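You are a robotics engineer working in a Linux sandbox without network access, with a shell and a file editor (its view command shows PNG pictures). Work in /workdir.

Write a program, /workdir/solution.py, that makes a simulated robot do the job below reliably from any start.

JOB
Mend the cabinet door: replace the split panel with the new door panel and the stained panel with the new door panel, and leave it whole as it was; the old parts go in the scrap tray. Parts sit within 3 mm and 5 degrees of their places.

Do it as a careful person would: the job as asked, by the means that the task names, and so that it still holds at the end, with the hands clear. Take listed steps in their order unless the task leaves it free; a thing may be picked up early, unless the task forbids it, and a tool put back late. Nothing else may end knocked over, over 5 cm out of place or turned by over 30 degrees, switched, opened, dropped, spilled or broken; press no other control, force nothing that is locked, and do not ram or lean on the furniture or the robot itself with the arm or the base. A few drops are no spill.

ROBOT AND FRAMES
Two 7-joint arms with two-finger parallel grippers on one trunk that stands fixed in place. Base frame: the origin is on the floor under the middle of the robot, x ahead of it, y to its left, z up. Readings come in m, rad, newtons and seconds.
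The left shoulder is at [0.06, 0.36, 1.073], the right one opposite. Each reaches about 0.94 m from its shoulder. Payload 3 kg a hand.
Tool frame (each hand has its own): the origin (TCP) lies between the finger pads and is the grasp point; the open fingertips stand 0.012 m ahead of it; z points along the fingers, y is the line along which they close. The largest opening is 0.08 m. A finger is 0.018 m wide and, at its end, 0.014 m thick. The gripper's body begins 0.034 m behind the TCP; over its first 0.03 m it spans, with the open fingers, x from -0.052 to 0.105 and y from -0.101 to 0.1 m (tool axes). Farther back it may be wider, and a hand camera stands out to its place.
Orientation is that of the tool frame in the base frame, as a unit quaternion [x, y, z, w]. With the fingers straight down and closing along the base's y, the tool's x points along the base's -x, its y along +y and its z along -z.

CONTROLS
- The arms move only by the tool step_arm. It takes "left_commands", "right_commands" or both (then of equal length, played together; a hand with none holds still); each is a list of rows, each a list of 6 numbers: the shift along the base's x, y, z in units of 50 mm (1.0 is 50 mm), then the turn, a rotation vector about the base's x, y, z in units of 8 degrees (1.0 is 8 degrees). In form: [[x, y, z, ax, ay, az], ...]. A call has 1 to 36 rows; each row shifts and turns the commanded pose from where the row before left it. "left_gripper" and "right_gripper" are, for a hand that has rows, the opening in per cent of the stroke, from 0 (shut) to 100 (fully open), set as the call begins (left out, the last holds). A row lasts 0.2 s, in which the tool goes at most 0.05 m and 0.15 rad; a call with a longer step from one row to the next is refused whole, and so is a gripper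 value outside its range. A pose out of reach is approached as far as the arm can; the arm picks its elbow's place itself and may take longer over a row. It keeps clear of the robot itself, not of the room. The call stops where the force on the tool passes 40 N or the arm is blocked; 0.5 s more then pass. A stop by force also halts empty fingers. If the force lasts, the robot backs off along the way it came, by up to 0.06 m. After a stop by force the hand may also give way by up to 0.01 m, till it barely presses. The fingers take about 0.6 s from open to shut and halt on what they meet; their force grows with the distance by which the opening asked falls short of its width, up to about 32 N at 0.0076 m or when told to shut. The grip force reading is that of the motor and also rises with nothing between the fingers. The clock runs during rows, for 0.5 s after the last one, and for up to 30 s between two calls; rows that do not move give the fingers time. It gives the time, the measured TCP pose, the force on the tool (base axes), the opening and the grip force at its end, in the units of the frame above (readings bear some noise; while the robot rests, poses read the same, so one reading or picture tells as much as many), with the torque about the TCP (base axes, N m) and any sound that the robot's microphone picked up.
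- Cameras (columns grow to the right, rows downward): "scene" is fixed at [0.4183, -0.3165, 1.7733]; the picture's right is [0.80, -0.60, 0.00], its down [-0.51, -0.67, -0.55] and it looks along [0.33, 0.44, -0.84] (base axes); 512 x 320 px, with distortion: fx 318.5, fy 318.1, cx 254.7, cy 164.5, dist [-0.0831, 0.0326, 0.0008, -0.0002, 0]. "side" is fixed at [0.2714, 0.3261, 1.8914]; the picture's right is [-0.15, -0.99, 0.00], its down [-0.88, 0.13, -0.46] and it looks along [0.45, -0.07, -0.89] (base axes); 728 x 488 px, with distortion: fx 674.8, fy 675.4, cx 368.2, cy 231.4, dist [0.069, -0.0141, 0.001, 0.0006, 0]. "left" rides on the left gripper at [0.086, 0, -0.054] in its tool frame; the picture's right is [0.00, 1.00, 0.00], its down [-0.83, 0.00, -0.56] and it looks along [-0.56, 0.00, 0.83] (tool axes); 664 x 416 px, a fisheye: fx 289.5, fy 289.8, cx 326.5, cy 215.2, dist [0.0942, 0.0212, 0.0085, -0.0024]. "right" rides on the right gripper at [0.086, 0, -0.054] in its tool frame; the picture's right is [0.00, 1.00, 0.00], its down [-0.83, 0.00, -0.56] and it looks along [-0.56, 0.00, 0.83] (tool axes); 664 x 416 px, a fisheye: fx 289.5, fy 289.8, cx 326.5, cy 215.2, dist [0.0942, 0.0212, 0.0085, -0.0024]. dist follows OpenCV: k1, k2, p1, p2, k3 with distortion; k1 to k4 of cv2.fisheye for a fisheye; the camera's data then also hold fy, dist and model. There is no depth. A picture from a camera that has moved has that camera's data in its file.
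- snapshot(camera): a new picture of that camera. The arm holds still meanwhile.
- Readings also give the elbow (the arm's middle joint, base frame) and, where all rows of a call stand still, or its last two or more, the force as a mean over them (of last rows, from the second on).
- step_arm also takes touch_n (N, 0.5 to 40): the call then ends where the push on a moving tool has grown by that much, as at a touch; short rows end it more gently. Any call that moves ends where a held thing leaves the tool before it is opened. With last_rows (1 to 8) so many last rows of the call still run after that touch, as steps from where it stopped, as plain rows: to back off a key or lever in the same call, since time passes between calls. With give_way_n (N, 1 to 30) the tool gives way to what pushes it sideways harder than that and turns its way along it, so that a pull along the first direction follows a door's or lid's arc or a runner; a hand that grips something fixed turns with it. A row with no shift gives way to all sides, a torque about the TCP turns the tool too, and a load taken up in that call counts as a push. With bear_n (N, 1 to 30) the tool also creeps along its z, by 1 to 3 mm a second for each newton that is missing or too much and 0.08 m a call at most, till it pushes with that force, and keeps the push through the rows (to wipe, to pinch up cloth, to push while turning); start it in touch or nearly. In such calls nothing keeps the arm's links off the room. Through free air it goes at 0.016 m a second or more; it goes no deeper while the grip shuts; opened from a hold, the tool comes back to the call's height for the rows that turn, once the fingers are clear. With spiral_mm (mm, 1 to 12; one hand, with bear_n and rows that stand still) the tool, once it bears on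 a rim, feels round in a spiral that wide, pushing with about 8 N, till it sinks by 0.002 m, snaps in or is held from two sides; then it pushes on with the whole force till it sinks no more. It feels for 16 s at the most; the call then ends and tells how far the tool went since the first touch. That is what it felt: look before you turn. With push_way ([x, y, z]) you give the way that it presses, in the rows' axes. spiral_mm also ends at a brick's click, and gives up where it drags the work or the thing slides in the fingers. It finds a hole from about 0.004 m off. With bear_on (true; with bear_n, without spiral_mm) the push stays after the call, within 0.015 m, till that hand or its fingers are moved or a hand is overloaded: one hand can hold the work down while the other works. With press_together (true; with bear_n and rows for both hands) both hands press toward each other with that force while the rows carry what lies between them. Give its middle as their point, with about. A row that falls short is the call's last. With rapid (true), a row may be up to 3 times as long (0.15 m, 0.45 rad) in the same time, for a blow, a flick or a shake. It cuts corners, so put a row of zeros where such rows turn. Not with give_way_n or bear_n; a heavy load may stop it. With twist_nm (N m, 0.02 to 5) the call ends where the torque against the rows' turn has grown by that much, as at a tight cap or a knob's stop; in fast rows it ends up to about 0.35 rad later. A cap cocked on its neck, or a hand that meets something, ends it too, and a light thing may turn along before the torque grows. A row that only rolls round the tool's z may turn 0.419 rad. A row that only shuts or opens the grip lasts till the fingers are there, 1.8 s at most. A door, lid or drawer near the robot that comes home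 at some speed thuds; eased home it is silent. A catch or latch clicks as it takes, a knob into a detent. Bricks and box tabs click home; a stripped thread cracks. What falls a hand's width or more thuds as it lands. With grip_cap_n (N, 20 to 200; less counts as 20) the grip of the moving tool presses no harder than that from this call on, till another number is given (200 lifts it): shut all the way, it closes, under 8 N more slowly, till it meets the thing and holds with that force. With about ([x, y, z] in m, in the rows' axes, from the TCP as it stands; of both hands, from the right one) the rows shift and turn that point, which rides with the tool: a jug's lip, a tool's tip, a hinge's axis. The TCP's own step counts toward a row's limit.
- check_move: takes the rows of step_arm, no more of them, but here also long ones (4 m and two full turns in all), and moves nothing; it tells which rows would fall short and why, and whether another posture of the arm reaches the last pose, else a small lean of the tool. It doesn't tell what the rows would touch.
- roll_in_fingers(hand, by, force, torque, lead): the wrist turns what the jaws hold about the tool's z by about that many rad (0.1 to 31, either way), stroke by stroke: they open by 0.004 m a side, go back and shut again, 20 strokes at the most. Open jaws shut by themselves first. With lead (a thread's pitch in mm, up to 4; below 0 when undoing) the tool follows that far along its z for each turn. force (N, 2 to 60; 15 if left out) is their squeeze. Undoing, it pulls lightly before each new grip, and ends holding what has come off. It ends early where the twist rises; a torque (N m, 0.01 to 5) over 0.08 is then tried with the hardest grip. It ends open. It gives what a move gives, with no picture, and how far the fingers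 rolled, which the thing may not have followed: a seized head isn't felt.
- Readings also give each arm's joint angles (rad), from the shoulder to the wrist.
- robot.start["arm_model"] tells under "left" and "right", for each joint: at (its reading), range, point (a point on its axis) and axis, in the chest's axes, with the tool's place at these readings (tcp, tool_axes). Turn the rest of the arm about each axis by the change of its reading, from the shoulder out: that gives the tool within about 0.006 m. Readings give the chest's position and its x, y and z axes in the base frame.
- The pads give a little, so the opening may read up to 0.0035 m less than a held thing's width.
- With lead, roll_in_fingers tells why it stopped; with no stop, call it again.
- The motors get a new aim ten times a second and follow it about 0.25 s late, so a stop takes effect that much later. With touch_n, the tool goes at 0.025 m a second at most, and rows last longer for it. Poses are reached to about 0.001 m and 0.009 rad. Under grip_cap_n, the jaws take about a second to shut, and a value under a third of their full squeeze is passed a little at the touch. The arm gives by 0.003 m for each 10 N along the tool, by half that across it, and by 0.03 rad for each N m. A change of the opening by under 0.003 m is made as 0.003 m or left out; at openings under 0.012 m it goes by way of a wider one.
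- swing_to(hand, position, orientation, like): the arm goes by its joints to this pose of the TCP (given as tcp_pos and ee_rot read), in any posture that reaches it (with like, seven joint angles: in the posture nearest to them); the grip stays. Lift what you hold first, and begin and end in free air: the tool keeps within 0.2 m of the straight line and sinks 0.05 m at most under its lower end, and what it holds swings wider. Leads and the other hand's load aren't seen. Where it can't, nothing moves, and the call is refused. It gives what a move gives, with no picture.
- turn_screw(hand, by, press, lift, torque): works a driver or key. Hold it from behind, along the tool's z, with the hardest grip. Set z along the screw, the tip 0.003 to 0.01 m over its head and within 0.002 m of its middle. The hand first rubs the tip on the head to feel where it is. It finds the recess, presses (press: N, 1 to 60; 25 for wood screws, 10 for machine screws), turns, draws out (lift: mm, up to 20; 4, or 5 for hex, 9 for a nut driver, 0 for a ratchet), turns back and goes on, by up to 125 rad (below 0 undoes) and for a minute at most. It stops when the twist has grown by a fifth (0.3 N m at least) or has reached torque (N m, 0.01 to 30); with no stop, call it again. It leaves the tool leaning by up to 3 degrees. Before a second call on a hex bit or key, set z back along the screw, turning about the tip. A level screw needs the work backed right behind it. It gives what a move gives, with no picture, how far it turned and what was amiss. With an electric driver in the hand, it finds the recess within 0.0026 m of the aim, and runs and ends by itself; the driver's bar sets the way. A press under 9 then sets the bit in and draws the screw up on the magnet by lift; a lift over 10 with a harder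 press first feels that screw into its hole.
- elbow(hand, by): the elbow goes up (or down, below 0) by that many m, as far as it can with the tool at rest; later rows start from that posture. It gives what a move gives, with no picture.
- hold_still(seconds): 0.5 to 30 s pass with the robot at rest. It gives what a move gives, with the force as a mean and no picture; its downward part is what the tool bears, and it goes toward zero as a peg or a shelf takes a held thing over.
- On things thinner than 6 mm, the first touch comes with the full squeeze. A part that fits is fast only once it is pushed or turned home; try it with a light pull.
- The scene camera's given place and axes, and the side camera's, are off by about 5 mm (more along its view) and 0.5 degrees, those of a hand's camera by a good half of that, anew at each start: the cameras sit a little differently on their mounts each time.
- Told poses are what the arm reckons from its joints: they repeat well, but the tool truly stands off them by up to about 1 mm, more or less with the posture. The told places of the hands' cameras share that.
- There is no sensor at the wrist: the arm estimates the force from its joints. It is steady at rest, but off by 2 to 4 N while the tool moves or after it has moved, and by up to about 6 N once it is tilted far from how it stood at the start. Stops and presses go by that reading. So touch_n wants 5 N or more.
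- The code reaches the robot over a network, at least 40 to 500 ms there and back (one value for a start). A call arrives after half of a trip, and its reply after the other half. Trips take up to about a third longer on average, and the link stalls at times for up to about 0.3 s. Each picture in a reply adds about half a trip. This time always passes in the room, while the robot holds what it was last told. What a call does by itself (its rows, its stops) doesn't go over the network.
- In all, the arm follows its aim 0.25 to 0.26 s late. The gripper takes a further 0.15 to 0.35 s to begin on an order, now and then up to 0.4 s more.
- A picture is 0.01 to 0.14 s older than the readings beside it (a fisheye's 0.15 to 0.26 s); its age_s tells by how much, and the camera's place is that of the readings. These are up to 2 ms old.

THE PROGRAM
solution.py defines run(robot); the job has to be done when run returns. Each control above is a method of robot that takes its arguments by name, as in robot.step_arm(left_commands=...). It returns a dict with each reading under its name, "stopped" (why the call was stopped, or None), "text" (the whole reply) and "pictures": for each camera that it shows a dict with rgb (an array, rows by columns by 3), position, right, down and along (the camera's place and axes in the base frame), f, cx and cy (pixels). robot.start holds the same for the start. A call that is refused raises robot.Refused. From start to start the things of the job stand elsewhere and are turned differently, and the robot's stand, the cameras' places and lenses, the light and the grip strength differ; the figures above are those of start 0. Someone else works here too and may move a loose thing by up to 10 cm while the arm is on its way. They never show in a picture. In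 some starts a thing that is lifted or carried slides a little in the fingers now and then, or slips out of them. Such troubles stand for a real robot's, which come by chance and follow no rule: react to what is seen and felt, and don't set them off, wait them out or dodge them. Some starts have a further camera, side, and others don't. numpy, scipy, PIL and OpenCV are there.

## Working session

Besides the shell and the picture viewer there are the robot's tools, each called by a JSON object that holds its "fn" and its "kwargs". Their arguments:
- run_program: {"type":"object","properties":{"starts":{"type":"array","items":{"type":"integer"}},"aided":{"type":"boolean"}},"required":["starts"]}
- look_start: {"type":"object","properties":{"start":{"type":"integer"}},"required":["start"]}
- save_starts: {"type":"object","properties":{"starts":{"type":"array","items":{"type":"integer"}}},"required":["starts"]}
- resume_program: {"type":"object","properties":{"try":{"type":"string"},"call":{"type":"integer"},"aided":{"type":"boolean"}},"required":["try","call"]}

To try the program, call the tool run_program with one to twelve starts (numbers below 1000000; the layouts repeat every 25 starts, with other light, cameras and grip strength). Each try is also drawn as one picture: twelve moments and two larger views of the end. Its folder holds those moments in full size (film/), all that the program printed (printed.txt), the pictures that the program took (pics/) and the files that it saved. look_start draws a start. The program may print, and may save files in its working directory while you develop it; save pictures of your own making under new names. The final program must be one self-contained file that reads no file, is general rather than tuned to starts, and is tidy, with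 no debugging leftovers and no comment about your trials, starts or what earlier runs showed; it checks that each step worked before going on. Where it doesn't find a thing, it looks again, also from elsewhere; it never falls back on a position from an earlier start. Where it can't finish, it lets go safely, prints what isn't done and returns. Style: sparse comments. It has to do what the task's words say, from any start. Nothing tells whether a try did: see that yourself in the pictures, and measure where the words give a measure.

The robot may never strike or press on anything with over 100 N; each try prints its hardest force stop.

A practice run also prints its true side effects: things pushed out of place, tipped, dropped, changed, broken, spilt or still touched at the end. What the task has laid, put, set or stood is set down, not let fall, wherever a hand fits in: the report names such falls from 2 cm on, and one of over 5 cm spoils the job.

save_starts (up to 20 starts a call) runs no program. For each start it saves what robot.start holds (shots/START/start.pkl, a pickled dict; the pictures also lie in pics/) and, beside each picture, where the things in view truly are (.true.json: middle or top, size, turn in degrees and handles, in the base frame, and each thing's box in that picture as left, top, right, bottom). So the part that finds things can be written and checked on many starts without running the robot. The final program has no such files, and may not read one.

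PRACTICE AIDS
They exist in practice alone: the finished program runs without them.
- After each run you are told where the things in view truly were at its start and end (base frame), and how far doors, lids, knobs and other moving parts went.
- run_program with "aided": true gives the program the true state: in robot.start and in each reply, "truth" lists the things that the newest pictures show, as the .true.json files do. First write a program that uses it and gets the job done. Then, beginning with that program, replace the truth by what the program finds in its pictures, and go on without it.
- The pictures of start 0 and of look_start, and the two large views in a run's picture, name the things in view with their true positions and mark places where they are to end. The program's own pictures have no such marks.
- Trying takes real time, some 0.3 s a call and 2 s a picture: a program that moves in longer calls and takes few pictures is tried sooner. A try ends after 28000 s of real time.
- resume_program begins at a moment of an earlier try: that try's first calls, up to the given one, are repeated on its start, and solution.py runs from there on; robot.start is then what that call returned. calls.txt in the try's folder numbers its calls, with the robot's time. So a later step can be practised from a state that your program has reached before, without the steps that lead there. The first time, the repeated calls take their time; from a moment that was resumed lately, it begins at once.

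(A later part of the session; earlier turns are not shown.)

```bash
cd /workdir && cp bak/v5c/* src/ && cat clean.sh && ./clean.sh && wc -l solution.py && grep -n "note(\|mm(" solution.py; ls bak/v5b bak/v5c; diff bak/v5b/final_solution.py solution.py | head -300
```

```text
#!/bin/bash
# final build: no dbg, no notes
cd /workdir/src; cat a_geom.py b_vision.py c_arm.py d_scene.py e_hand.py e2_fallen.py f_job.py | grep -v '^\s*note(' > ../solution.py; python3 -m py_compile ../solution.py; grep -n 'note(\|mm(' ../solution.py; wc -l ../solution.py
1878 ../solution.py
1878 solution.py
bak/v5b:
a_geom.py
b_vision.py
c_arm.py
d_scene.py
dbg.py
e2_fallen.py
e_hand.py
f_job.py
final_solution.py
t_survey.py
z_cfg.py
z_dev.py
z_drop.py

bak/v5c:
a_geom.py
b_vision.py
c_arm.py
d_scene.py
dbg.py
e2_fallen.py
e_hand.py
f_job.py
t_survey.py
z_cfg.py
z_dev.py
z_drop.py
160c160,161
<             if t.outside(carry(into_b, s.middle)) - s.radius < least and s.outside(carry(inv(into_b), t.middle)) - t.radius < least:
---
>             if (t.outside(carry(into_b, s.middle)) - s.radius < least
>                     and s.outside(carry(inv(into_b), t.middle)) - t.radius < least):
253c254,255
< ALIKE = {"red": ["red", "brown"], "brown": ["red", "brown"], "bench": WOODS + ["red", "brown", ""], "pale": WOODS + [""]}
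---
> ALIKE = {"red": ["red", "brown"], "brown": ["red", "brown"],
>          "bench": WOODS + ["red", "brown", ""], "pale": WOODS + [""]}
512c514,515
<     (np.r_[mesh(0, (-0.165, 0.165, 12), [-0.068, 0.069]), mesh(0, [-0.159, -0.05, 0.05, 0.159], (-0.04, 0.04, 4))], "red", 1),
---
>     (np.r_[mesh(0, (-0.165, 0.165, 12), [-0.068, 0.069]),
>            mesh(0, [-0.159, -0.05, 0.05, 0.159], (-0.04, 0.04, 4))], "red", 1),
523c526,527
<                 (np.r_[mesh([-0.04, 0.04], (-0.17, 0.17, 6), 0), mesh([-0.004, 0.004], [-0.205, -0.195, 0.195, 0.205], 0)], "red", -1)]
---
>                 (np.r_[mesh([-0.04, 0.04], (-0.17, 0.17, 6), 0),
>                        mesh([-0.004, 0.004], [-0.205, -0.195, 0.195, 0.205], 0)], "red", -1)]
538c542,543
<     (PANEL, PANEL_PATTERN, turns(range(0, 180, 15)) + turns(range(0, 360, 20), "y", range(18, 91, 18), range(0, 180, 45)),
---
>     (PANEL, PANEL_PATTERN,
>      turns(range(0, 180, 15)) + turns(range(0, 360, 20), "y", range(18, 91, 18), range(0, 180, 45)),
561c566,567
<     return max(cv2.matchTemplate(first, second[6:-6, 6:-6][::i, ::j], cv2.TM_CCOEFF_NORMED).max() for i, j in product(SIDES, SIDES))
---
>     return max(cv2.matchTemplate(first, second[6:-6, 6:-6][::i, ::j], cv2.TM_CCOEFF_NORMED).max()
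>                for i, j in product(SIDES, SIDES))
606c612,613
<         return distance < stretch and -195 < angle < 108 and hanging(tool)[2, 2] < 0.1 and self.side * tool[1, 3] > self.limit
---
>         return (distance < stretch and -195 < angle < 108 and hanging(tool)[2, 2] < 0.1
>                 and self.side * tool[1, 3] > self.limit)
676,677c683,686
<             ahead, facing = shift(0.55, self.shoulder[1], 1.04), shift(*-self.pose[:3, 3]) @ level(self.pose @ DOWN) @ DOWN
<             for goal in shift(0.54 - self.pose[0, 3], 0, 0.03) @ self.pose, ahead @ turn("y", -45) @ facing, ahead @ facing:
---
>             ahead = shift(0.55, self.shoulder[1], 1.04)
>             facing = shift(*-self.pose[:3, 3]) @ level(self.pose @ DOWN) @ DOWN
>             for goal in (shift(0.54 - self.pose[0, 3], 0, 0.03) @ self.pose,
>                          ahead @ turn("y", -45) @ facing, ahead @ facing):
776c785
<         if x > -0.06 or abs(y) > 0.2 or abs(over) > 0.02:
---
>         if x > -0.06 or abs(y) > 0.2 or abs(over) > 0.02 or apart(low, high)[1] > 60:
778c787,788
<         way = (shift(*-0.035 * self.bench[:3, 0]) @ raised(high, -z) for z in np.arange(0, high[2, 3] - low[2, 3], 0.01))
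---
>         way = (shift(*-0.035 * self.bench[:3, 0]) @ raised(high, -z)
>                for z in np.arange(0, high[2, 3] - low[2, 3], 0.01))
796c806,807
<             return all(spare(T) > min([0.015] + [gap - 0.002 + 0.2 * apart(T, end)[0] for gap, end in ends]) for T in between)
---
>             return all(spare(T) > min([0.015] + [gap - 0.002 + 0.2 * apart(T, end)[0] for gap, end in ends])
>                        for T in between)
806c817,818
<         arrived = arm.travel(*path, opening=opening)
---
>         outwards = self.held and goal[0, 3] < start[0, 3] - 0.02  # A load goes gently towards the bench's edge.
>         arrived = arm.travel(*path, opening=opening, pace=0.015 if outwards else 0.04)
863,864c875,878
<                 for self.frame.pose in search([view], [], DOOR_PATTERN, spots, turns(range(-30, 31, 10)), (15, 15, 15, 0, 0, 10)):
<                     tally = fit(self.door_pairs([view]), {self.frame: (15, 15, 15, 0, 0, 3)}, self.things, (16, 12, 8, 5, 3, 2))
---
>                 for self.frame.pose in search([view], [], DOOR_PATTERN, spots, turns(range(-30, 31, 10)),
>                                               (15, 15, 15, 0, 0, 10)):
>                     tally = fit(self.door_pairs([view]), {self.frame: (15, 15, 15, 0, 0, 3)},
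>                                 self.things, (16, 12, 8, 5, 3, 2))
877c891,892
<             tally = fit(pairs, {self.frame: (8, 8, 8, 0, 0, 2), arm.mount: MOUNT_SPREAD}, self.things, (14, 10, 6, 4, 3, 2))
---
>             tally = fit(pairs, {self.frame: (8, 8, 8, 0, 0, 2), arm.mount: MOUNT_SPREAD},
>                         self.things, (14, 10, 6, 4, 3, 2))
896c911,912
<         tally = fit([(v, t) for v in views for t in riders], {foot: spread}, self.without(*riders) + riders, (12, 8, 5, 3, 2, 2))
---
>         tally = fit([(v, t) for v in views for t in riders], {foot: spread},
>                     self.without(*riders) + riders, (12, 8, 5, 3, 2, 2))
909c925,926
<         return [pose for pose in poses if room([Thing(PANEL, pose)], [t for t in self.without(part) if t.solids is PANEL]) > 0]
---
>         return [pose for pose in poses
>                 if room([Thing(PANEL, pose)], [t for t in self.without(part) if t.solids is PANEL]) > 0]
916c933,934
<         return panel is not self.held and (abs(carry(inv(self.tray.pose), panel.pose[:3, 3])) < (0.06, 0.08, 0.04)).all()
---
>         return (panel is not self.held
>                 and (abs(carry(inv(self.tray.pose), panel.pose[:3, 3])) < (0.06, 0.08, 0.04)).all())
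926c944,945
<             drops = cast(np.array([0, 0, 1000]), unit(spots - [0, 0, 1000]), [t for t in others if t.solids in (JIG, TRAY, STAND)])[0]
---
>             drops = cast(np.array([0, 0, 1000]), unit(spots - [0, 0, 1000]),
>                          [t for t in others if t.solids in (JIG, TRAY, STAND)])[0]
931c950,951
<         guesses = [pose @ twist for pose in search(views, others + [bench], pattern, spots, rotations, spread, floor) for twist in twists]
---
>         guesses = [pose @ twist for pose in search(views, others + [bench], pattern, spots, rotations, spread, floor)
>                    for twist in twists]
962,963c982,983
<         across = np.arange(-0.8, 0.8, 0.015)
<         spots = carry(self.bench, lattice(np.arange(BENCH_EDGE + 0.02, 0.4, 0.015), across, 0)).reshape(-1, len(across), 3)
---
>         ahead, across = np.arange(BENCH_EDGE + 0.02, 0.4, 0.015), np.arange(-0.8, 0.8, 0.015)
>         spots = carry(self.bench, lattice(ahead, across, 0)).reshape(len(ahead), len(across), 3)
979c999
<         """Go to hover(), a pose and an opening that depend on the thing, till a picture from there confirms the thing."""
---
>         """Go to the pose and opening that hover() gives, till a picture from there confirms the thing."""
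999c1019,1020
<         for thing, seen_in, side in (self.stand, [views[0], above_stand], 0.3), (self.tray, [views[0], views[3], views[-1]], -0.35):
---
>         for thing, seen_in, side in ((self.stand, [views[0], above_stand], 0.3),
>                                      (self.tray, [views[0], views[3], views[-1]], -0.35)):
1016c1037,1038
<         score = best_fit(part, poses, lambda: share(fit([(v, part) for v in views], {part: spread}, self.things, (7, 5, 3, 2, 2))[-1:]), 0.75)
---
>         pairs, reaches = [(view, part) for view in views], (7, 5, 3, 2, 2)
>         score = best_fit(part, poses, lambda: share(fit(pairs, {part: spread}, self.things, reaches)[-1:]), 0.75)
1032c1054,1055
<         fit([(views[1], t) for t in [self.frame] + views[1].hands[:2]], {self.eye.mount: (1.5, 1.5, 1.5, 0.3, 0.3, 0.3)}, self.things)
---
>         fit([(views[1], t) for t in [self.frame] + views[1].hands[:2]],
>             {self.eye.mount: (1.5, 1.5, 1.5, 0.3, 0.3, 0.3)}, self.things)
1059c1082,1083
<     return shift(x, 0, FINGERTIP * np.cos(tip) + 0.009 * abs(np.sin(tip)) - PEG_REST) @ turn("z", yaw) @ turn("y", tilt) @ DOWN, width
---
>     height = FINGERTIP * np.cos(tip) + 0.009 * abs(np.sin(tip)) - PEG_REST
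>     return shift(x, 0, height) @ turn("z", yaw) @ turn("y", tilt) @ DOWN, width
1068,1069c1092,1095
< PEG_GRIPS = [peg_grip(yaw, tilt) for tilt in (0, -30, 30, -45, 45) for yaw in (0, 180, 90, -90, 30, -30, 150, -150, 50, -50, 130, -130)]
< EDGE_GRIPS = [(turn("z", 180) @ shift(-0.0055, offset) @ turn("z", 15) @ turn("y", -90) @ ALONG, 0.041) for offset in (0, -0.015, 0.015)]
---
> PEG_GRIPS = [peg_grip(yaw, tilt) for tilt in (0, -30, 30, -45, 45)
>              for yaw in (0, 180, 90, -90, 30, -30, 150, -150, 50, -50, 130, -130)]
> EDGE_GRIPS = [(turn("z", 180) @ shift(-0.0055, offset) @ turn("z", 15) @ turn("y", -90) @ ALONG, 0.041)
>               for offset in (0, -0.015, 0.015)]
1071,1072c1097,1100
< PANEL_GRIPS = grips_from_top(PANEL, 0.012, (0.027, 0.023, 0.018, 0.012), (0, 0.012, -0.012, 0.02, -0.02, 0.023, -0.023), (0, 12, 20, -12))
< CROSS_GRIPS = [grip for tip in (90, -90) for grip in grips_from_top(PANEL, 0.012, (0.025, 0.018), (0, 0.025, -0.025), (0,), tip)]
---
> PANEL_GRIPS = grips_from_top(PANEL, 0.012, (0.027, 0.023, 0.018, 0.012),
>                              (0, 0.012, -0.012, 0.02, -0.02, 0.023, -0.023), (0, 12, 20, -12))
> CROSS_GRIPS = [grip for tip in (90, -90)
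>                for grip in grips_from_top(PANEL, 0.012, (0.025, 0.018), (0, 0.025, -0.025), (0,), tip)]
1088c1116
<         """The best grip, width and opening, if any, that suit the part where it lies, and at its seat if one is given."""
---
>         """The best grip, width and opening, if any, that suit the part where it lies and at its seat."""
1096c1124,1125
<             part.pose = max((part.pose @ twin for twin in twins), key=lambda T: 4 * T[2, 2] - 2 * T[0, 2] + T[0, 0] + T[2, 0])
---
>             part.pose = max((part.pose @ twin for twin in twins),
>                             key=lambda T: 4 * T[2, 2] - 2 * T[0, 2] + T[0, 0] + T[2, 0])
1098,1099c1127,1130
<         for again, spare, way, (stretch, margin), (grip, width) in product((False, True), (SPARE, 0.008), (0, 180), limits, grips):
<             if (again == any(grip is other for other in self.blocked) and self.suits(part.pose @ grip, width + spare, [part], stretch, 0.002)
---
>         for again, spare, way, (stretch, margin), (grip, width) in product((False, True), (SPARE, 0.008), (0, 180),
>                                                                            limits, grips):
>             if (again == any(grip is other for other in self.blocked)
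>                     and self.suits(part.pose @ grip, width + spare, [part], stretch, 0.002)
1128c1159,1160
<         if part.base is self.stand and share(fit([(view, part)], {part: (0.7, 5, 0.5, 0, 0.7, 0.7)}, self.things)) < 0.35:
---
>         if (part.base is self.stand
>                 and share(fit([(view, part)], {part: (0.7, 5, 0.5, 0, 0.7, 0.7)}, self.things)) < 0.35):
1178c1210,1211
<             return [self.bench @ shift(-0.123, y) @ T @ stance for T in turns((0, 180)) for y in (0, -0.03, 0.03, -0.06, 0.06, -0.09, 0.09)]
---
>             return [self.bench @ shift(-0.123, y) @ T @ stance
>                     for T in turns((0, 180)) for y in (0, -0.03, 0.03, -0.06, 0.06, -0.09, 0.09)]
1180c1213,1214
<         spots = [(-0.097, 0.225), (-0.115, 0.225), (-0.097, 0.26)] + list(product((-0.08, -0.122), (0.16, 0.12, 0.08, 0.05, 0.2)))
---
>         spots = [(-0.097, 0.225), (-0.115, 0.225), (-0.097, 0.26),
>                  *product((-0.08, -0.122), (0.16, 0.12, 0.08, 0.05, 0.2))]
1182c1216,1217
<         return sorted(places, key=lambda place: -min(self.room_at(place @ PEG_GRIPS[0][0] @ shift(z=-0.008), 0.037), 0.0095))
---
>         return sorted(places,
>                       key=lambda place: -min(self.room_at(place @ PEG_GRIPS[0][0] @ shift(z=-0.008), 0.037), 0.0095))
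1193c1228,1229
<             if self.room_for(part, place) < (0.0005 if part.solids is PANEL else 0.004) or not self.suits(tool_at(place), arm.gap + SPARE):
---
>             if (self.room_for(part, place) < (0.0005 if part.solids is PANEL else 0.004)
>                     or not self.suits(tool_at(place), arm.gap + SPARE)):
1217c1253,1254
<         score = best_fit(peg, self.berths(peg), lambda: share(fit([(view, peg)], {peg: (3, 0, 0, 0, 0, 0)}, self.things)))
---
>         score = best_fit(peg, self.berths(peg),
>                          lambda: share(fit([(view, peg)], {peg: (3, 0, 0, 0, 0, 0)}, self.things)))
1240c1277,1278
<            for tilt, near, height in ((0, 0, 0.0105), (20, 0.008, 0.013), (32, 0.018, 0.0137)) for yaw in range(0, 360, 20)]
---
>            for tilt, near, height in ((0, 0, 0.0105), (20, 0.008, 0.013), (32, 0.018, 0.0137))
>            for yaw in range(0, 360, 20)]
1269c1307,1308
<                 and all(room(body, self.without(part)) > margin and room_among(body, self.clutter) > margin for body in bodies))
---
>                 and all(room(body, self.without(part)) > margin and room_among(body, self.clutter) > margin
>                         for body in bodies))
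1295c1334
<         start, flat = part.pose, self.lies_flat(part)
---
>         start, pivot, flat = part.pose, shift(*part.pose[:3, 3]), self.lies_flat(part)
1303c1342
<             pose = shift(*start[:3, 3] + [0.01 * x, 0.015 * y, 0]) @ turn("z", 15 * twist) @ shift(*-start[:3, 3]) @ start
---
>             pose = shift(0.01 * x, 0.015 * y) @ pivot @ turn("z", 15 * twist) @ inv(pivot) @ start
1307c1346,1347
<             if gap < least or over > 0.009 or parent and (np.linalg.norm(self.beyond - pose[:3, 3], axis=1) < 0.025).any():
---
>             if (gap < least or over > 0.009
>                     or parent and (np.linalg.norm(self.beyond - pose[:3, 3], axis=1) < 0.025).any()):
1310c1350,1351
<             if not any(self.free(arm, part, self.pressing(part, pose, press), self.stance(part), 0.004) for press in PRESSES):
---
>             if not any(self.free(arm, part, self.pressing(part, pose, press), self.stance(part), 0.004)
>                        for press in PRESSES):
1312c1353,1354
<             if parent and (self.takeable(arm, part, pose, 0.007) if flat else self.room_for(part, self.flattened(part, pose)) > 0.006):
---
>             if parent and (self.takeable(arm, part, pose, 0.007) if flat
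>                            else self.room_for(part, self.flattened(part, pose)) > 0.006):
1317c1359,1360
<                     heappush(queue, (cost + length, (k, x + dx, y + dy, twist + turned), node, min(0.004, gap - 0.0005)))
---
>                     onward = k, x + dx, y + dy, twist + turned
>                     heappush(queue, (cost + length, onward, node, min(0.004, gap - 0.0005)))
1367c1410
<         """The ways to tip a leaning panel up on its foot with one finger: the tool poses, and the grip that ends them."""
---
>         """The ways to tip a leaning panel up with one finger: the tool poses, and the grip that ends them."""
1370c1413,1414
<             twin = max((twist @ T for T in turns((0, 180), "x", (0, 180))), key=lambda T: (panel.pose @ T)[2, [0, 2]].sum())
---
>             twin = max((twist @ T for T in turns((0, 180), "x", (0, 180))),
>                        key=lambda T: (panel.pose @ T)[2, [0, 2]].sum())
1377c1421,1422
<             if 5 < rise < 52 and abs(foot[2, 1]) < 0.3 and self.suits(path[0], 0.04, stretch=0.7) and self.suits(last, 0.04, [panel]):
---
>             if (5 < rise < 52 and abs(foot[2, 1]) < 0.3
>                     and self.suits(path[0], 0.04, stretch=0.7) and self.suits(last, 0.04, [panel])):
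1404,1405c1449,1451
<         """Tool poses that stand a panel on its long edge near the bench's front, and then go round to its short edge."""
<         spots = [self.bench @ shift(BENCH_EDGE + 0.075, y) @ turn("z", yaw) for y in np.arange(0.44, -0.3, -0.03) for yaw in (0, 180)]
---
>         """Tool poses that stand a panel on its long edge, and then go round to its short edge."""
>         spots = [self.bench @ shift(BENCH_EDGE + 0.075, y) @ turn("z", yaw)
>                  for y in np.arange(0.44, -0.3, -0.03) for yaw in (0, 180)]
1411c1457,1458
<             if (held[0, 1] * grip[0, 1] > 0 and last[2, 3] - pose[2, 3] > 0.019 and grip[2, 3] > 0.031 and last[0, 2] > 0.7 and last[2, 2] < 0.01
---
>             if (held[0, 1] * grip[0, 1] > 0 and last[2, 3] - pose[2, 3] > 0.019 and grip[2, 3] > 0.031
>                     and last[0, 2] > 0.7 and last[2, 2] < 0.01
1413c1460,1461
<                     and all(self.suits(T, 0.022, stretch=0.7, margin=0.004) for T in (first, blend(corner, last, 0.5), last))):
---
>                     and all(self.suits(T, 0.022, stretch=0.7, margin=0.004)
>                             for T in (first, blend(corner, last, 0.5), last))):
1434c1482,1483
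<             hovers = [self.footprint(rail.pose) @ shift(0, end * 0.13, z) @ T @ DOWN for z in (0.08, 0.14, 0.22) for T in turns((0, 180))]
---
>             hovers = [self.footprint(rail.pose) @ shift(0, end * 0.13, z) @ T @ DOWN
>                       for z in (0.08, 0.14, 0.22) for T in turns((0, 180))]
1534c1583
<         """Bring the held part over its seat and measure it there. Gives its pose when seated, if the hand fits there."""
---
>         """Bring the held part over its seat and measure it there. Gives its pose when seated."""
1573c1622
<         """A box round the held panel that lies about in line with the fingers: its pose in the hand, and its half sizes."""
---
>         """A box round the held panel, about in line with the fingers: its pose in the hand and its half sizes."""
1590c1639,1640
<             if all(self.suits(T, self.arm.gap, margin=0.004) and self.room_for(panel, T @ panel.local) > 0.004 for T in path):
---
>             if all(self.suits(T, self.arm.gap, margin=0.004) and self.room_for(panel, T @ panel.local) > 0.004
>                    for T in path):
1604c1654,1655
<                 return path, foot @ shift(0.0145 - half[2], 0, PANEL_HALF[0]) @ turn("y", -90) @ inv(local) @ self.held.local
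---
>                 lying = foot @ shift(0.0145 - half[2], 0, PANEL_HALF[0]) @ turn("y", -90)
>                 return path, lying @ inv(local) @ self.held.local
1612c1663,1664
<         for panel.pose in sorted(places, key=lambda place: apart(place, before)[0] - 0.2 * abs(place[:3, 2] @ before[:3, 2])):
---
>         for panel.pose in sorted(places,
>                                  key=lambda place: apart(place, before)[0] - 0.2 * abs(place[:3, 2] @ before[:3, 2])):
1696c1748,1749
<             path += [shift(0, side * y, top) @ aim] + wiggle(shift(0, side * y, top) @ aim, shift(0, side * y, bottom) @ aim, *SWAY)
---
>             first, last = shift(0, side * y, top) @ aim, shift(0, side * y, bottom) @ aim
>             path += [first] + wiggle(first, last, *SWAY)
1707c1760,1761
<         goal = self.line_up(RAIL_SEAT, attempt, (0, 180) if rail.pose[:3, 1] @ self.heading.pose[:3, 1] > 0 else (180, 0))
---
>         as_before = rail.pose[:3, 1] @ self.heading.pose[:3, 1] > 0
>         goal = self.line_up(RAIL_SEAT, attempt, (0, 180) if as_before else (180, 0))
```

{"fn": "run_program", "kwargs": {"starts": [141,142,143,144,145,146,147,148,149,150,151,152]}}

```text
start 141: the program ran to its end; ended at 568 s after 236 calls; force stops 0; side effects: none; picture: runs/081_start141/film.png
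truly, at the start (base frame, m): door rail middle [0.71, 0.29, 0.911], turned -90.0 degrees; door panel middle [0.607, 0.59, 0.802], turned -92.0 degrees; door panel middle [0.667, 0.588, 0.802], turned -92.0 degrees; door panel middle [0.71, 0.189, 0.841], turned -90.0 degrees; walnut peg middle [0.7, 0.449, 0.911], turned -90.0 degrees; walnut peg middle [0.7, 0.131, 0.911], turned -90.0 degrees; split panel middle [0.71, 0.391, 0.841], turned -90.0 degrees; stained panel middle [0.71, 0.29, 0.841], turned -90.0 degrees; scrap tray inside top [0.725, -0.094, 0.746], turned -66.0 degrees; scrap tray middle [0.725, -0.094, 0.757], turned -66.0 degrees; panelled door frame middle [0.71, 0.29, 0.842], turned -90.0 degrees
truly, at the end (base frame, m): door rail middle [0.709, 0.289, 0.911], turned -90.0 degrees; door panel middle [0.709, 0.39, 0.841], turned -90.0 degrees; door panel middle [0.71, 0.29, 0.841], turned -90.0 degrees; door panel middle [0.71, 0.188, 0.841], turned -90.0 degrees; walnut peg middle [0.7, 0.448, 0.911], turned -90.0 degrees; walnut peg middle [0.7, 0.13, 0.911], turned -90.0 degrees; split panel middle [0.724, -0.042, 0.752], turned 111.0 degrees; stained panel middle [0.686, 0.293, 0.806], turned -90.0 degrees; scrap tray inside top [0.725, -0.094, 0.746], turned -66.0 degrees; panelled door frame middle [0.71, 0.289, 0.842], turned -90.0 degrees; panel stand middle [0.636, 0.589, 0.764], turned -92.0 degrees
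Stopped because a panel in the door does not look sound. Not done: check the door, scrap the stained panel.

start 142: the program ran to its end; ended at 522 s after 222 calls; force stops 0; side effects: none; picture: runs/081_start142/film.png
truly, at the start (base frame, m): door rail middle [0.71, 0.29, 0.911], turned -90.0 degrees; door panel middle [0.681, 0.605, 0.802], turned -127.0 degrees; door panel middle [0.729, 0.569, 0.802], turned -127.0 degrees; door panel middle [0.71, 0.189, 0.841], turned -90.0 degrees; walnut peg middle [0.7, 0.449, 0.911], turned -90.0 degrees; walnut peg middle [0.7, 0.131, 0.911], turned -90.0 degrees; split panel middle [0.71, 0.391, 0.841], turned -90.0 degrees; stained panel middle [0.71, 0.29, 0.841], turned -90.0 degrees; scrap tray inside top [0.697, -0.032, 0.746], turned -89.0 degrees; scrap tray middle [0.697, -0.032, 0.757], turned -89.0 degrees; panelled door frame middle [0.71, 0.29, 0.842], turned -90.0 degrees
truly, at the end (base frame, m): door rail middle [0.71, 0.289, 0.911], turned -90.0 degrees; door panel middle [0.71, 0.39, 0.841], turned -90.0 degrees; door panel middle [0.71, 0.288, 0.841], turned -90.0 degrees; door panel middle [0.71, 0.188, 0.841], turned -90.0 degrees; walnut peg middle [0.7, 0.448, 0.911], turned -90.0 degrees; walnut peg middle [0.7, 0.13, 0.911], turned -90.0 degrees; split panel middle [0.716, -0.03, 0.752], turned 87.0 degrees; stained panel middle [0.727, -0.088, 0.758], turned -89.0 degrees; scrap tray inside top [0.697, -0.032, 0.746], turned -89.0 degrees; panelled door frame middle [0.71, 0.289, 0.842], turned -90.0 degrees; panel stand middle [0.705, 0.587, 0.764], turned -127.0 degrees; scrap tray middle [0.697, -0.032, 0.757], turned -89.0 degrees

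start 143: the program ran to its end; ended at 571 s after 221 calls; force stops 0; side effects: none; picture: runs/081_start143/film.png
truly, at the start (base frame, m): door rail middle [0.71, 0.29, 0.911], turned -90.0 degrees; door panel middle [0.768, 0.563, 0.802], turned -84.0 degrees; door panel middle [0.827, 0.569, 0.802], turned -84.0 degrees; door panel middle [0.71, 0.189, 0.841], turned -90.0 degrees; walnut peg middle [0.7, 0.449, 0.911], turned -90.0 degrees; walnut peg middle [0.7, 0.131, 0.911], turned -90.0 degrees; split panel middle [0.71, 0.391, 0.841], turned -90.0 degrees; stained panel middle [0.71, 0.29, 0.841], turned -90.0 degrees; scrap tray inside top [0.742, -0.087, 0.746], turned -115.0 degrees; panelled door frame middle [0.71, 0.29, 0.842], turned -90.0 degrees; scrap tray middle [0.742, -0.087, 0.757], turned -115.0 degrees
truly, at the end (base frame, m): door rail middle [0.71, 0.291, 0.911], turned -90.0 degrees; door panel middle [0.71, 0.392, 0.841], turned -90.0 degrees; door panel middle [0.71, 0.291, 0.841], turned -90.0 degrees; door panel middle [0.71, 0.19, 0.841], turned -90.0 degrees; walnut peg middle [0.7, 0.45, 0.911], turned -90.0 degrees; walnut peg middle [0.7, 0.132, 0.911], turned -90.0 degrees; split panel middle [0.786, -0.056, 0.752], turned 63.0 degrees; stained panel middle [0.756, -0.125, 0.755], turned -116.0 degrees; scrap tray inside top [0.742, -0.087, 0.746], turned -115.0 degrees; panelled door frame middle [0.71, 0.291, 0.842], turned -90.0 degrees; panel stand middle [0.798, 0.566, 0.764], turned -84.0 degrees

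start 144: the program ran to its end; ended at 523 s after 231 calls; force stops 0; side effects: none; picture: runs/081_start144/film.png
truly, at the start (base frame, m): door rail middle [0.71, 0.34, 0.911], turned -90.0 degrees; door panel middle [0.678, 0.665, 0.802], turned -109.0 degrees; door panel middle [0.735, 0.646, 0.802], turned -109.0 degrees; door panel middle [0.71, 0.239, 0.841], turned -90.0 degrees; walnut peg middle [0.7, 0.499, 0.911], turned -90.0 degrees; walnut peg middle [0.7, 0.181, 0.911], turned -90.0 degrees; split panel middle [0.71, 0.441, 0.841], turned -90.0 degrees; stained panel middle [0.71, 0.34, 0.841], turned -90.0 degrees; scrap tray inside top [0.676, -0.033, 0.746], turned -99.0 degrees; scrap tray middle [0.676, -0.033, 0.757], turned -99.0 degrees
truly, at the end (base frame, m): door rail middle [0.71, 0.339, 0.911], turned -90.0 degrees; door panel middle [0.71, 0.44, 0.841], turned -90.0 degrees; door panel middle [0.71, 0.338, 0.841], turned -90.0 degrees; door panel middle [0.71, 0.238, 0.841], turned -90.0 degrees; walnut peg middle [0.7, 0.498, 0.911], turned -90.0 degrees; walnut peg middle [0.7, 0.18, 0.911], turned -89.0 degrees; split panel middle [0.709, 0.011, 0.752], turned 78.0 degrees; stained panel middle [0.694, -0.066, 0.754], turned -98.0 degrees; scrap tray inside top [0.676, -0.033, 0.746], turned -99.0 degrees; panelled door frame middle [0.71, 0.339, 0.842], turned -90.0 degrees; panel stand middle [0.707, 0.656, 0.764], turned -109.0 degrees

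start 145: the program ran to its end; ended at 516 s after 218 calls; force stops 0; side effects: none; picture: runs/081_start145/film.png
truly, at the start (base frame, m): door rail middle [0.71, 0.29, 0.911], turned -90.0 degrees; door panel middle [0.747, 0.565, 0.802], turned -62.0 degrees; door panel middle [0.8, 0.594, 0.802], turned -62.0 degrees; door panel middle [0.71, 0.189, 0.841], turned -90.0 degrees; walnut peg middle [0.7, 0.449, 0.911], turned -90.0 degrees; walnut peg middle [0.7, 0.131, 0.911], turned -90.0 degrees; split panel middle [0.71, 0.391, 0.841], turned -90.0 degrees; stained panel middle [0.71, 0.29, 0.841], turned -90.0 degrees; scrap tray inside top [0.686, -0.044, 0.746], turned -78.0 degrees; scrap tray middle [0.686, -0.044, 0.757], turned -78.0 degrees; panelled door frame middle [0.71, 0.29, 0.842], turned -90.0 degrees
truly, at the end (base frame, m): door rail middle [0.71, 0.289, 0.911], turned -90.0 degrees; door panel middle [0.709, 0.391, 0.841], turned -90.0 degrees; door panel middle [0.71, 0.29, 0.841], turned -90.0 degrees; door panel middle [0.71, 0.188, 0.841], turned -90.0 degrees; walnut peg middle [0.7, 0.449, 0.911], turned -90.0 degrees; walnut peg middle [0.7, 0.131, 0.911], turned -90.0 degrees; split panel middle [0.698, 0.007, 0.752], turned 98.0 degrees; stained panel middle [0.721, -0.068, 0.754], turned -79.0 degrees; scrap tray inside top [0.686, -0.044, 0.746], turned -78.0 degrees; panelled door frame middle [0.71, 0.29, 0.842], turned -90.0 degrees; panel stand middle [0.773, 0.58, 0.764], turned -62.0 degrees; scrap tray middle [0.686, -0.044, 0.757], turned -78.0 degrees

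start 146: the program ran to its end; ended at 589 s after 219 calls; force stops 0; side effects: none; picture: runs/081_start146/film.png
truly, at the start (base frame, m): door rail middle [0.71, 0.29, 0.911], turned -90.0 degrees; door panel middle [0.61, 0.596, 0.802], turned -88.0 degrees; door panel middle [0.67, 0.598, 0.802], turned -88.0 degrees; door panel middle [0.71, 0.189, 0.841], turned -90.0 degrees; walnut peg middle [0.7, 0.449, 0.911], turned -90.0 degrees; walnut peg middle [0.7, 0.131, 0.911], turned -90.0 degrees; split panel middle [0.71, 0.391, 0.841], turned -90.0 degrees; stained panel middle [0.71, 0.29, 0.841], turned -90.0 degrees; scrap tray inside top [0.69, -0.057, 0.746], turned -93.0 degrees; scrap tray middle [0.69, -0.057, 0.757], turned -93.0 degrees
truly, at the end (base frame, m): door rail middle [0.71, 0.289, 0.911], turned -90.0 degrees; door panel middle [0.71, 0.39, 0.841], turned -90.0 degrees; door panel middle [0.71, 0.289, 0.841], turned -90.0 degrees; door panel middle [0.71, 0.189, 0.841], turned -90.0 degrees; walnut peg middle [0.699, 0.448, 0.911], turned -90.0 degrees; walnut peg middle [0.7, 0.13, 0.911], turned -90.0 degrees; split panel middle [0.709, -0.056, 0.752], turned 83.0 degrees; stained panel middle [0.72, -0.001, 0.758], turned -96.0 degrees; scrap tray inside top [0.69, -0.056, 0.746], turned -93.0 degrees; panelled door frame middle [0.71, 0.289, 0.842], turned -90.0 degrees; panel stand middle [0.641, 0.598, 0.764], turned -88.0 degrees; scrap tray middle [0.69, -0.056, 0.757], turned -93.0 degrees

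start 147: the program ran to its end; ended at 494 s after 217 calls; force stops 0; side effects: none; picture: runs/081_start147/film.png
truly, at the start (base frame, m): door rail middle [0.71, 0.29, 0.911], turned -90.0 degrees; door panel middle [0.794, 0.544, 0.802], turned -111.0 degrees; door panel middle [0.85, 0.523, 0.802], turned -111.0 degrees; door panel middle [0.71, 0.189, 0.841], turned -90.0 degrees; walnut peg middle [0.7, 0.449, 0.911], turned -90.0 degrees; walnut peg middle [0.7, 0.131, 0.911], turned -90.0 degrees; split panel middle [0.71, 0.391, 0.841], turned -90.0 degrees; stained panel middle [0.71, 0.29, 0.841], turned -90.0 degrees; scrap tray inside top [0.799, -0.072, 0.746], turned -92.0 degrees
truly, at the end (base frame, m): door rail middle [0.71, 0.289, 0.911], turned -90.0 degrees; door panel middle [0.71, 0.39, 0.841], turned -90.0 degrees; door panel middle [0.71, 0.289, 0.841], turned -90.0 degrees; door panel middle [0.71, 0.188, 0.841], turned -90.0 degrees; walnut peg middle [0.7, 0.448, 0.911], turned -90.0 degrees; walnut peg middle [0.7, 0.13, 0.911], turned -90.0 degrees; split panel middle [0.818, -0.024, 0.752], turned 85.0 degrees; stained panel middle [0.829, -0.052, 0.764], turned -92.0 degrees; scrap tray inside top [0.799, -0.072, 0.746], turned -92.0 degrees; panelled door frame middle [0.71, 0.289, 0.842], turned -90.0 degrees; panel stand middle [0.822, 0.533, 0.764], turned -111.0 degrees

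start 148: the program ran to its end; ended at 546 s after 243 calls; force stops 0; side effects: none; picture: runs/081_start148/film.png
truly, at the start (base frame, m): door rail middle [0.71, 0.24, 0.911], turned -90.0 degrees; door panel middle [0.722, 0.499, 0.802], turned -79.0 degrees; door panel middle [0.781, 0.51, 0.802], turned -79.0 degrees; door panel middle [0.71, 0.139, 0.841], turned -90.0 degrees; walnut peg middle [0.7, 0.399, 0.911], turned -90.0 degrees; walnut peg middle [0.7, 0.081, 0.911], turned -90.0 degrees; split panel middle [0.71, 0.341, 0.841], turned -90.0 degrees; stained panel middle [0.71, 0.24, 0.841], turned -90.0 degrees; scrap tray inside top [0.684, -0.081, 0.746], turned -96.0 degrees; scrap tray middle [0.684, -0.081, 0.757], turned -96.0 degrees; panelled door frame middle [0.71, 0.24, 0.842], turned -90.0 degrees
truly, at the end (base frame, m): door rail middle [0.71, 0.24, 0.911], turned -90.0 degrees; door panel middle [0.71, 0.341, 0.841], turned -90.0 degrees; door panel middle [0.71, 0.241, 0.841], turned -90.0 degrees; door panel middle [0.71, 0.139, 0.841], turned -90.0 degrees; walnut peg middle [0.7, 0.399, 0.911], turned -90.0 degrees; walnut peg middle [0.7, 0.081, 0.911], turned -90.0 degrees; split panel middle [0.706, -0.083, 0.752], turned 80.0 degrees; stained panel middle [0.707, -0.138, 0.758], turned -96.0 degrees; scrap tray inside top [0.684, -0.081, 0.746], turned -96.0 degrees; panelled door frame middle [0.71, 0.24, 0.842], turned -90.0 degrees; panel stand middle [0.751, 0.504, 0.764], turned -79.0 degrees; scrap tray middle [0.684, -0.081, 0.757], turned -96.0 degrees

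start 149: the program ran to its end; ended at 504 s after 218 calls; force stops 0; side effects: none; picture: runs/081_start149/film.png
truly, at the start (base frame, m): door rail middle [0.71, 0.24, 0.911], turned -90.0 degrees; door panel middle [0.791, 0.522, 0.802], turned -111.0 degrees; door panel middle [0.848, 0.501, 0.802], turned -111.0 degrees; door panel middle [0.71, 0.139, 0.841], turned -90.0 degrees; walnut peg middle [0.7, 0.399, 0.911], turned -90.0 degrees; walnut peg middle [0.7, 0.081, 0.911], turned -90.0 degrees; split panel middle [0.71, 0.341, 0.841], turned -90.0 degrees; stained panel middle [0.71, 0.24, 0.841], turned -90.0 degrees; scrap tray inside top [0.681, -0.128, 0.746], turned -90.0 degrees; panelled door frame middle [0.71, 0.24, 0.842], turned -90.0 degrees; scrap tray middle [0.681, -0.128, 0.757], turned -90.0 degrees
truly, at the end (base frame, m): door rail middle [0.709, 0.239, 0.911], turned -90.0 degrees; door panel middle [0.71, 0.34, 0.841], turned -90.0 degrees; door panel middle [0.71, 0.239, 0.841], turned -90.0 degrees; door panel middle [0.71, 0.138, 0.841], turned -90.0 degrees; walnut peg middle [0.7, 0.398, 0.911], turned -90.0 degrees; walnut peg middle [0.7, 0.08, 0.911], turned -90.0 degrees; split panel middle [0.701, -0.081, 0.752], turned 88.0 degrees; stained panel middle [0.709, -0.157, 0.755], turned -91.0 degrees; scrap tray inside top [0.681, -0.128, 0.746], turned -90.0 degrees; panelled door frame middle [0.71, 0.239, 0.842], turned -90.0 degrees; panel stand middle [0.82, 0.511, 0.764], turned -111.0 degrees

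start 150: the program ran to its end; ended at 542 s after 222 calls; force stops 0; side effects: none; picture: runs/081_start150/film.png
truly, at the start (base frame, m): door rail middle [0.71, 0.29, 0.911], turned -90.0 degrees; door panel middle [0.708, 0.621, 0.802], turned -108.0 degrees; door panel middle [0.765, 0.603, 0.802], turned -108.0 degrees; door panel middle [0.71, 0.189, 0.841], turned -90.0 degrees; walnut peg middle [0.7, 0.449, 0.911], turned -90.0 degrees; walnut peg middle [0.7, 0.131, 0.911], turned -90.0 degrees; split panel middle [0.71, 0.391, 0.841], turned -90.0 degrees; stained panel middle [0.71, 0.29, 0.841], turned -90.0 degrees; scrap tray inside top [0.727, -0.075, 0.746], turned -102.0 degrees; panelled door frame middle [0.71, 0.29, 0.842], turned -90.0 degrees
truly, at the end (base frame, m): door rail middle [0.709, 0.289, 0.911], turned -90.0 degrees; door panel middle [0.709, 0.39, 0.841], turned -90.0 degrees; door panel middle [0.709, 0.289, 0.841], turned -90.0 degrees; door panel middle [0.71, 0.188, 0.841], turned -90.0 degrees; walnut peg middle [0.7, 0.448, 0.911], turned -90.0 degrees; walnut peg middle [0.7, 0.13, 0.911], turned -90.0 degrees; split panel middle [0.756, -0.032, 0.752], turned 76.0 degrees; stained panel middle [0.741, -0.108, 0.754], turned -102.0 degrees; scrap tray inside top [0.727, -0.075, 0.746], turned -102.0 degrees; panelled door frame middle [0.71, 0.289, 0.842], turned -90.0 degrees; panel stand middle [0.736, 0.612, 0.764], turned -108.0 degrees

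start 151: the program ran to its end; ended at 540 s after 221 calls; force stops 0; side effects: none; picture: runs/081_start151/film.png
truly, at the start (base frame, m): door rail middle [0.71, 0.29, 0.911], turned -90.0 degrees; door panel middle [0.723, 0.619, 0.802], turned -105.0 degrees; door panel middle [0.781, 0.603, 0.802], turned -105.0 degrees; door panel middle [0.71, 0.189, 0.841], turned -90.0 degrees; walnut peg middle [0.7, 0.449, 0.911], turned -90.0 degrees; walnut peg middle [0.7, 0.131, 0.911], turned -90.0 degrees; split panel middle [0.71, 0.391, 0.841], turned -90.0 degrees; stained panel middle [0.71, 0.29, 0.841], turned -90.0 degrees; scrap tray inside top [0.72, -0.099, 0.746], turned -108.0 degrees; panelled door frame middle [0.71, 0.29, 0.842], turned -90.0 degrees; scrap tray middle [0.72, -0.099, 0.757], turned -108.0 degrees
truly, at the end (base frame, m): door rail middle [0.71, 0.289, 0.911], turned -90.0 degrees; door panel middle [0.71, 0.39, 0.841], turned -90.0 degrees; door panel middle [0.709, 0.289, 0.841], turned -90.0 degrees; door panel middle [0.71, 0.188, 0.841], turned -90.0 degrees; walnut peg middle [0.699, 0.448, 0.911], turned -90.0 degrees; walnut peg middle [0.699, 0.13, 0.911], turned -89.0 degrees; split panel middle [0.751, -0.059, 0.752], turned 70.0 degrees; stained panel middle [0.738, -0.136, 0.754], turned -108.0 degrees; scrap tray inside top [0.72, -0.099, 0.746], turned -108.0 degrees; panelled door frame middle [0.71, 0.289, 0.842], turned -90.0 degrees; panel stand middle [0.752, 0.611, 0.764], turned -106.0 degrees

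start 152: the program ran to its end; ended at 411 s after 107 calls; force stops 0; side effects: door rail on the floor; picture: runs/081_start152/film.png
truly, at the start (base frame, m): door rail middle [0.71, 0.29, 0.911], turned -90.0 degrees; door panel middle [0.688, 0.573, 0.802], turned -105.0 degrees; door panel middle [0.746, 0.557, 0.802], turned -105.0 degrees; door panel middle [0.71, 0.189, 0.841], turned -90.0 degrees; walnut peg middle [0.7, 0.449, 0.911], turned -90.0 degrees; walnut peg middle [0.7, 0.131, 0.911], turned -90.0 degrees; split panel middle [0.71, 0.391, 0.841], turned -90.0 degrees; stained panel middle [0.71, 0.29, 0.841], turned -90.0 degrees; scrap tray inside top [0.702, -0.037, 0.746], turned -107.0 degrees
truly, at the end (base frame, m): door rail middle [0.187, 0.599, 0.01], turned 159.0 degrees; door panel middle [0.688, 0.573, 0.802], turned -105.0 degrees; door panel middle [0.746, 0.557, 0.802], turned -105.0 degrees; door panel middle [0.71, 0.189, 0.841], turned -90.0 degrees; walnut peg middle [0.616, 0.518, 0.747], turned -90.0 degrees; walnut peg middle [0.614, 0.062, 0.747], turned -90.0 degrees; split panel middle [0.7, -0.049, 0.752], turned -109.0 degrees; stained panel middle [0.71, 0.29, 0.841], turned -90.0 degrees; scrap tray inside top [0.702, -0.037, 0.746], turned -107.0 degrees; scrap tray middle [0.702, -0.037, 0.757], turned -107.0 degrees; panelled door frame middle [0.71, 0.29, 0.842], turned -90.0 degrees; leaflet middle [0.958, -0.017, 0.873], turned -90.0 degrees
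Stopped because a part is nowhere to be seen. Not done: scrap the split panel, fit the first new panel, scrap the stained panel, fit the second new panel, put the rail back, put the first peg back, put the second peg back, check the door.
```

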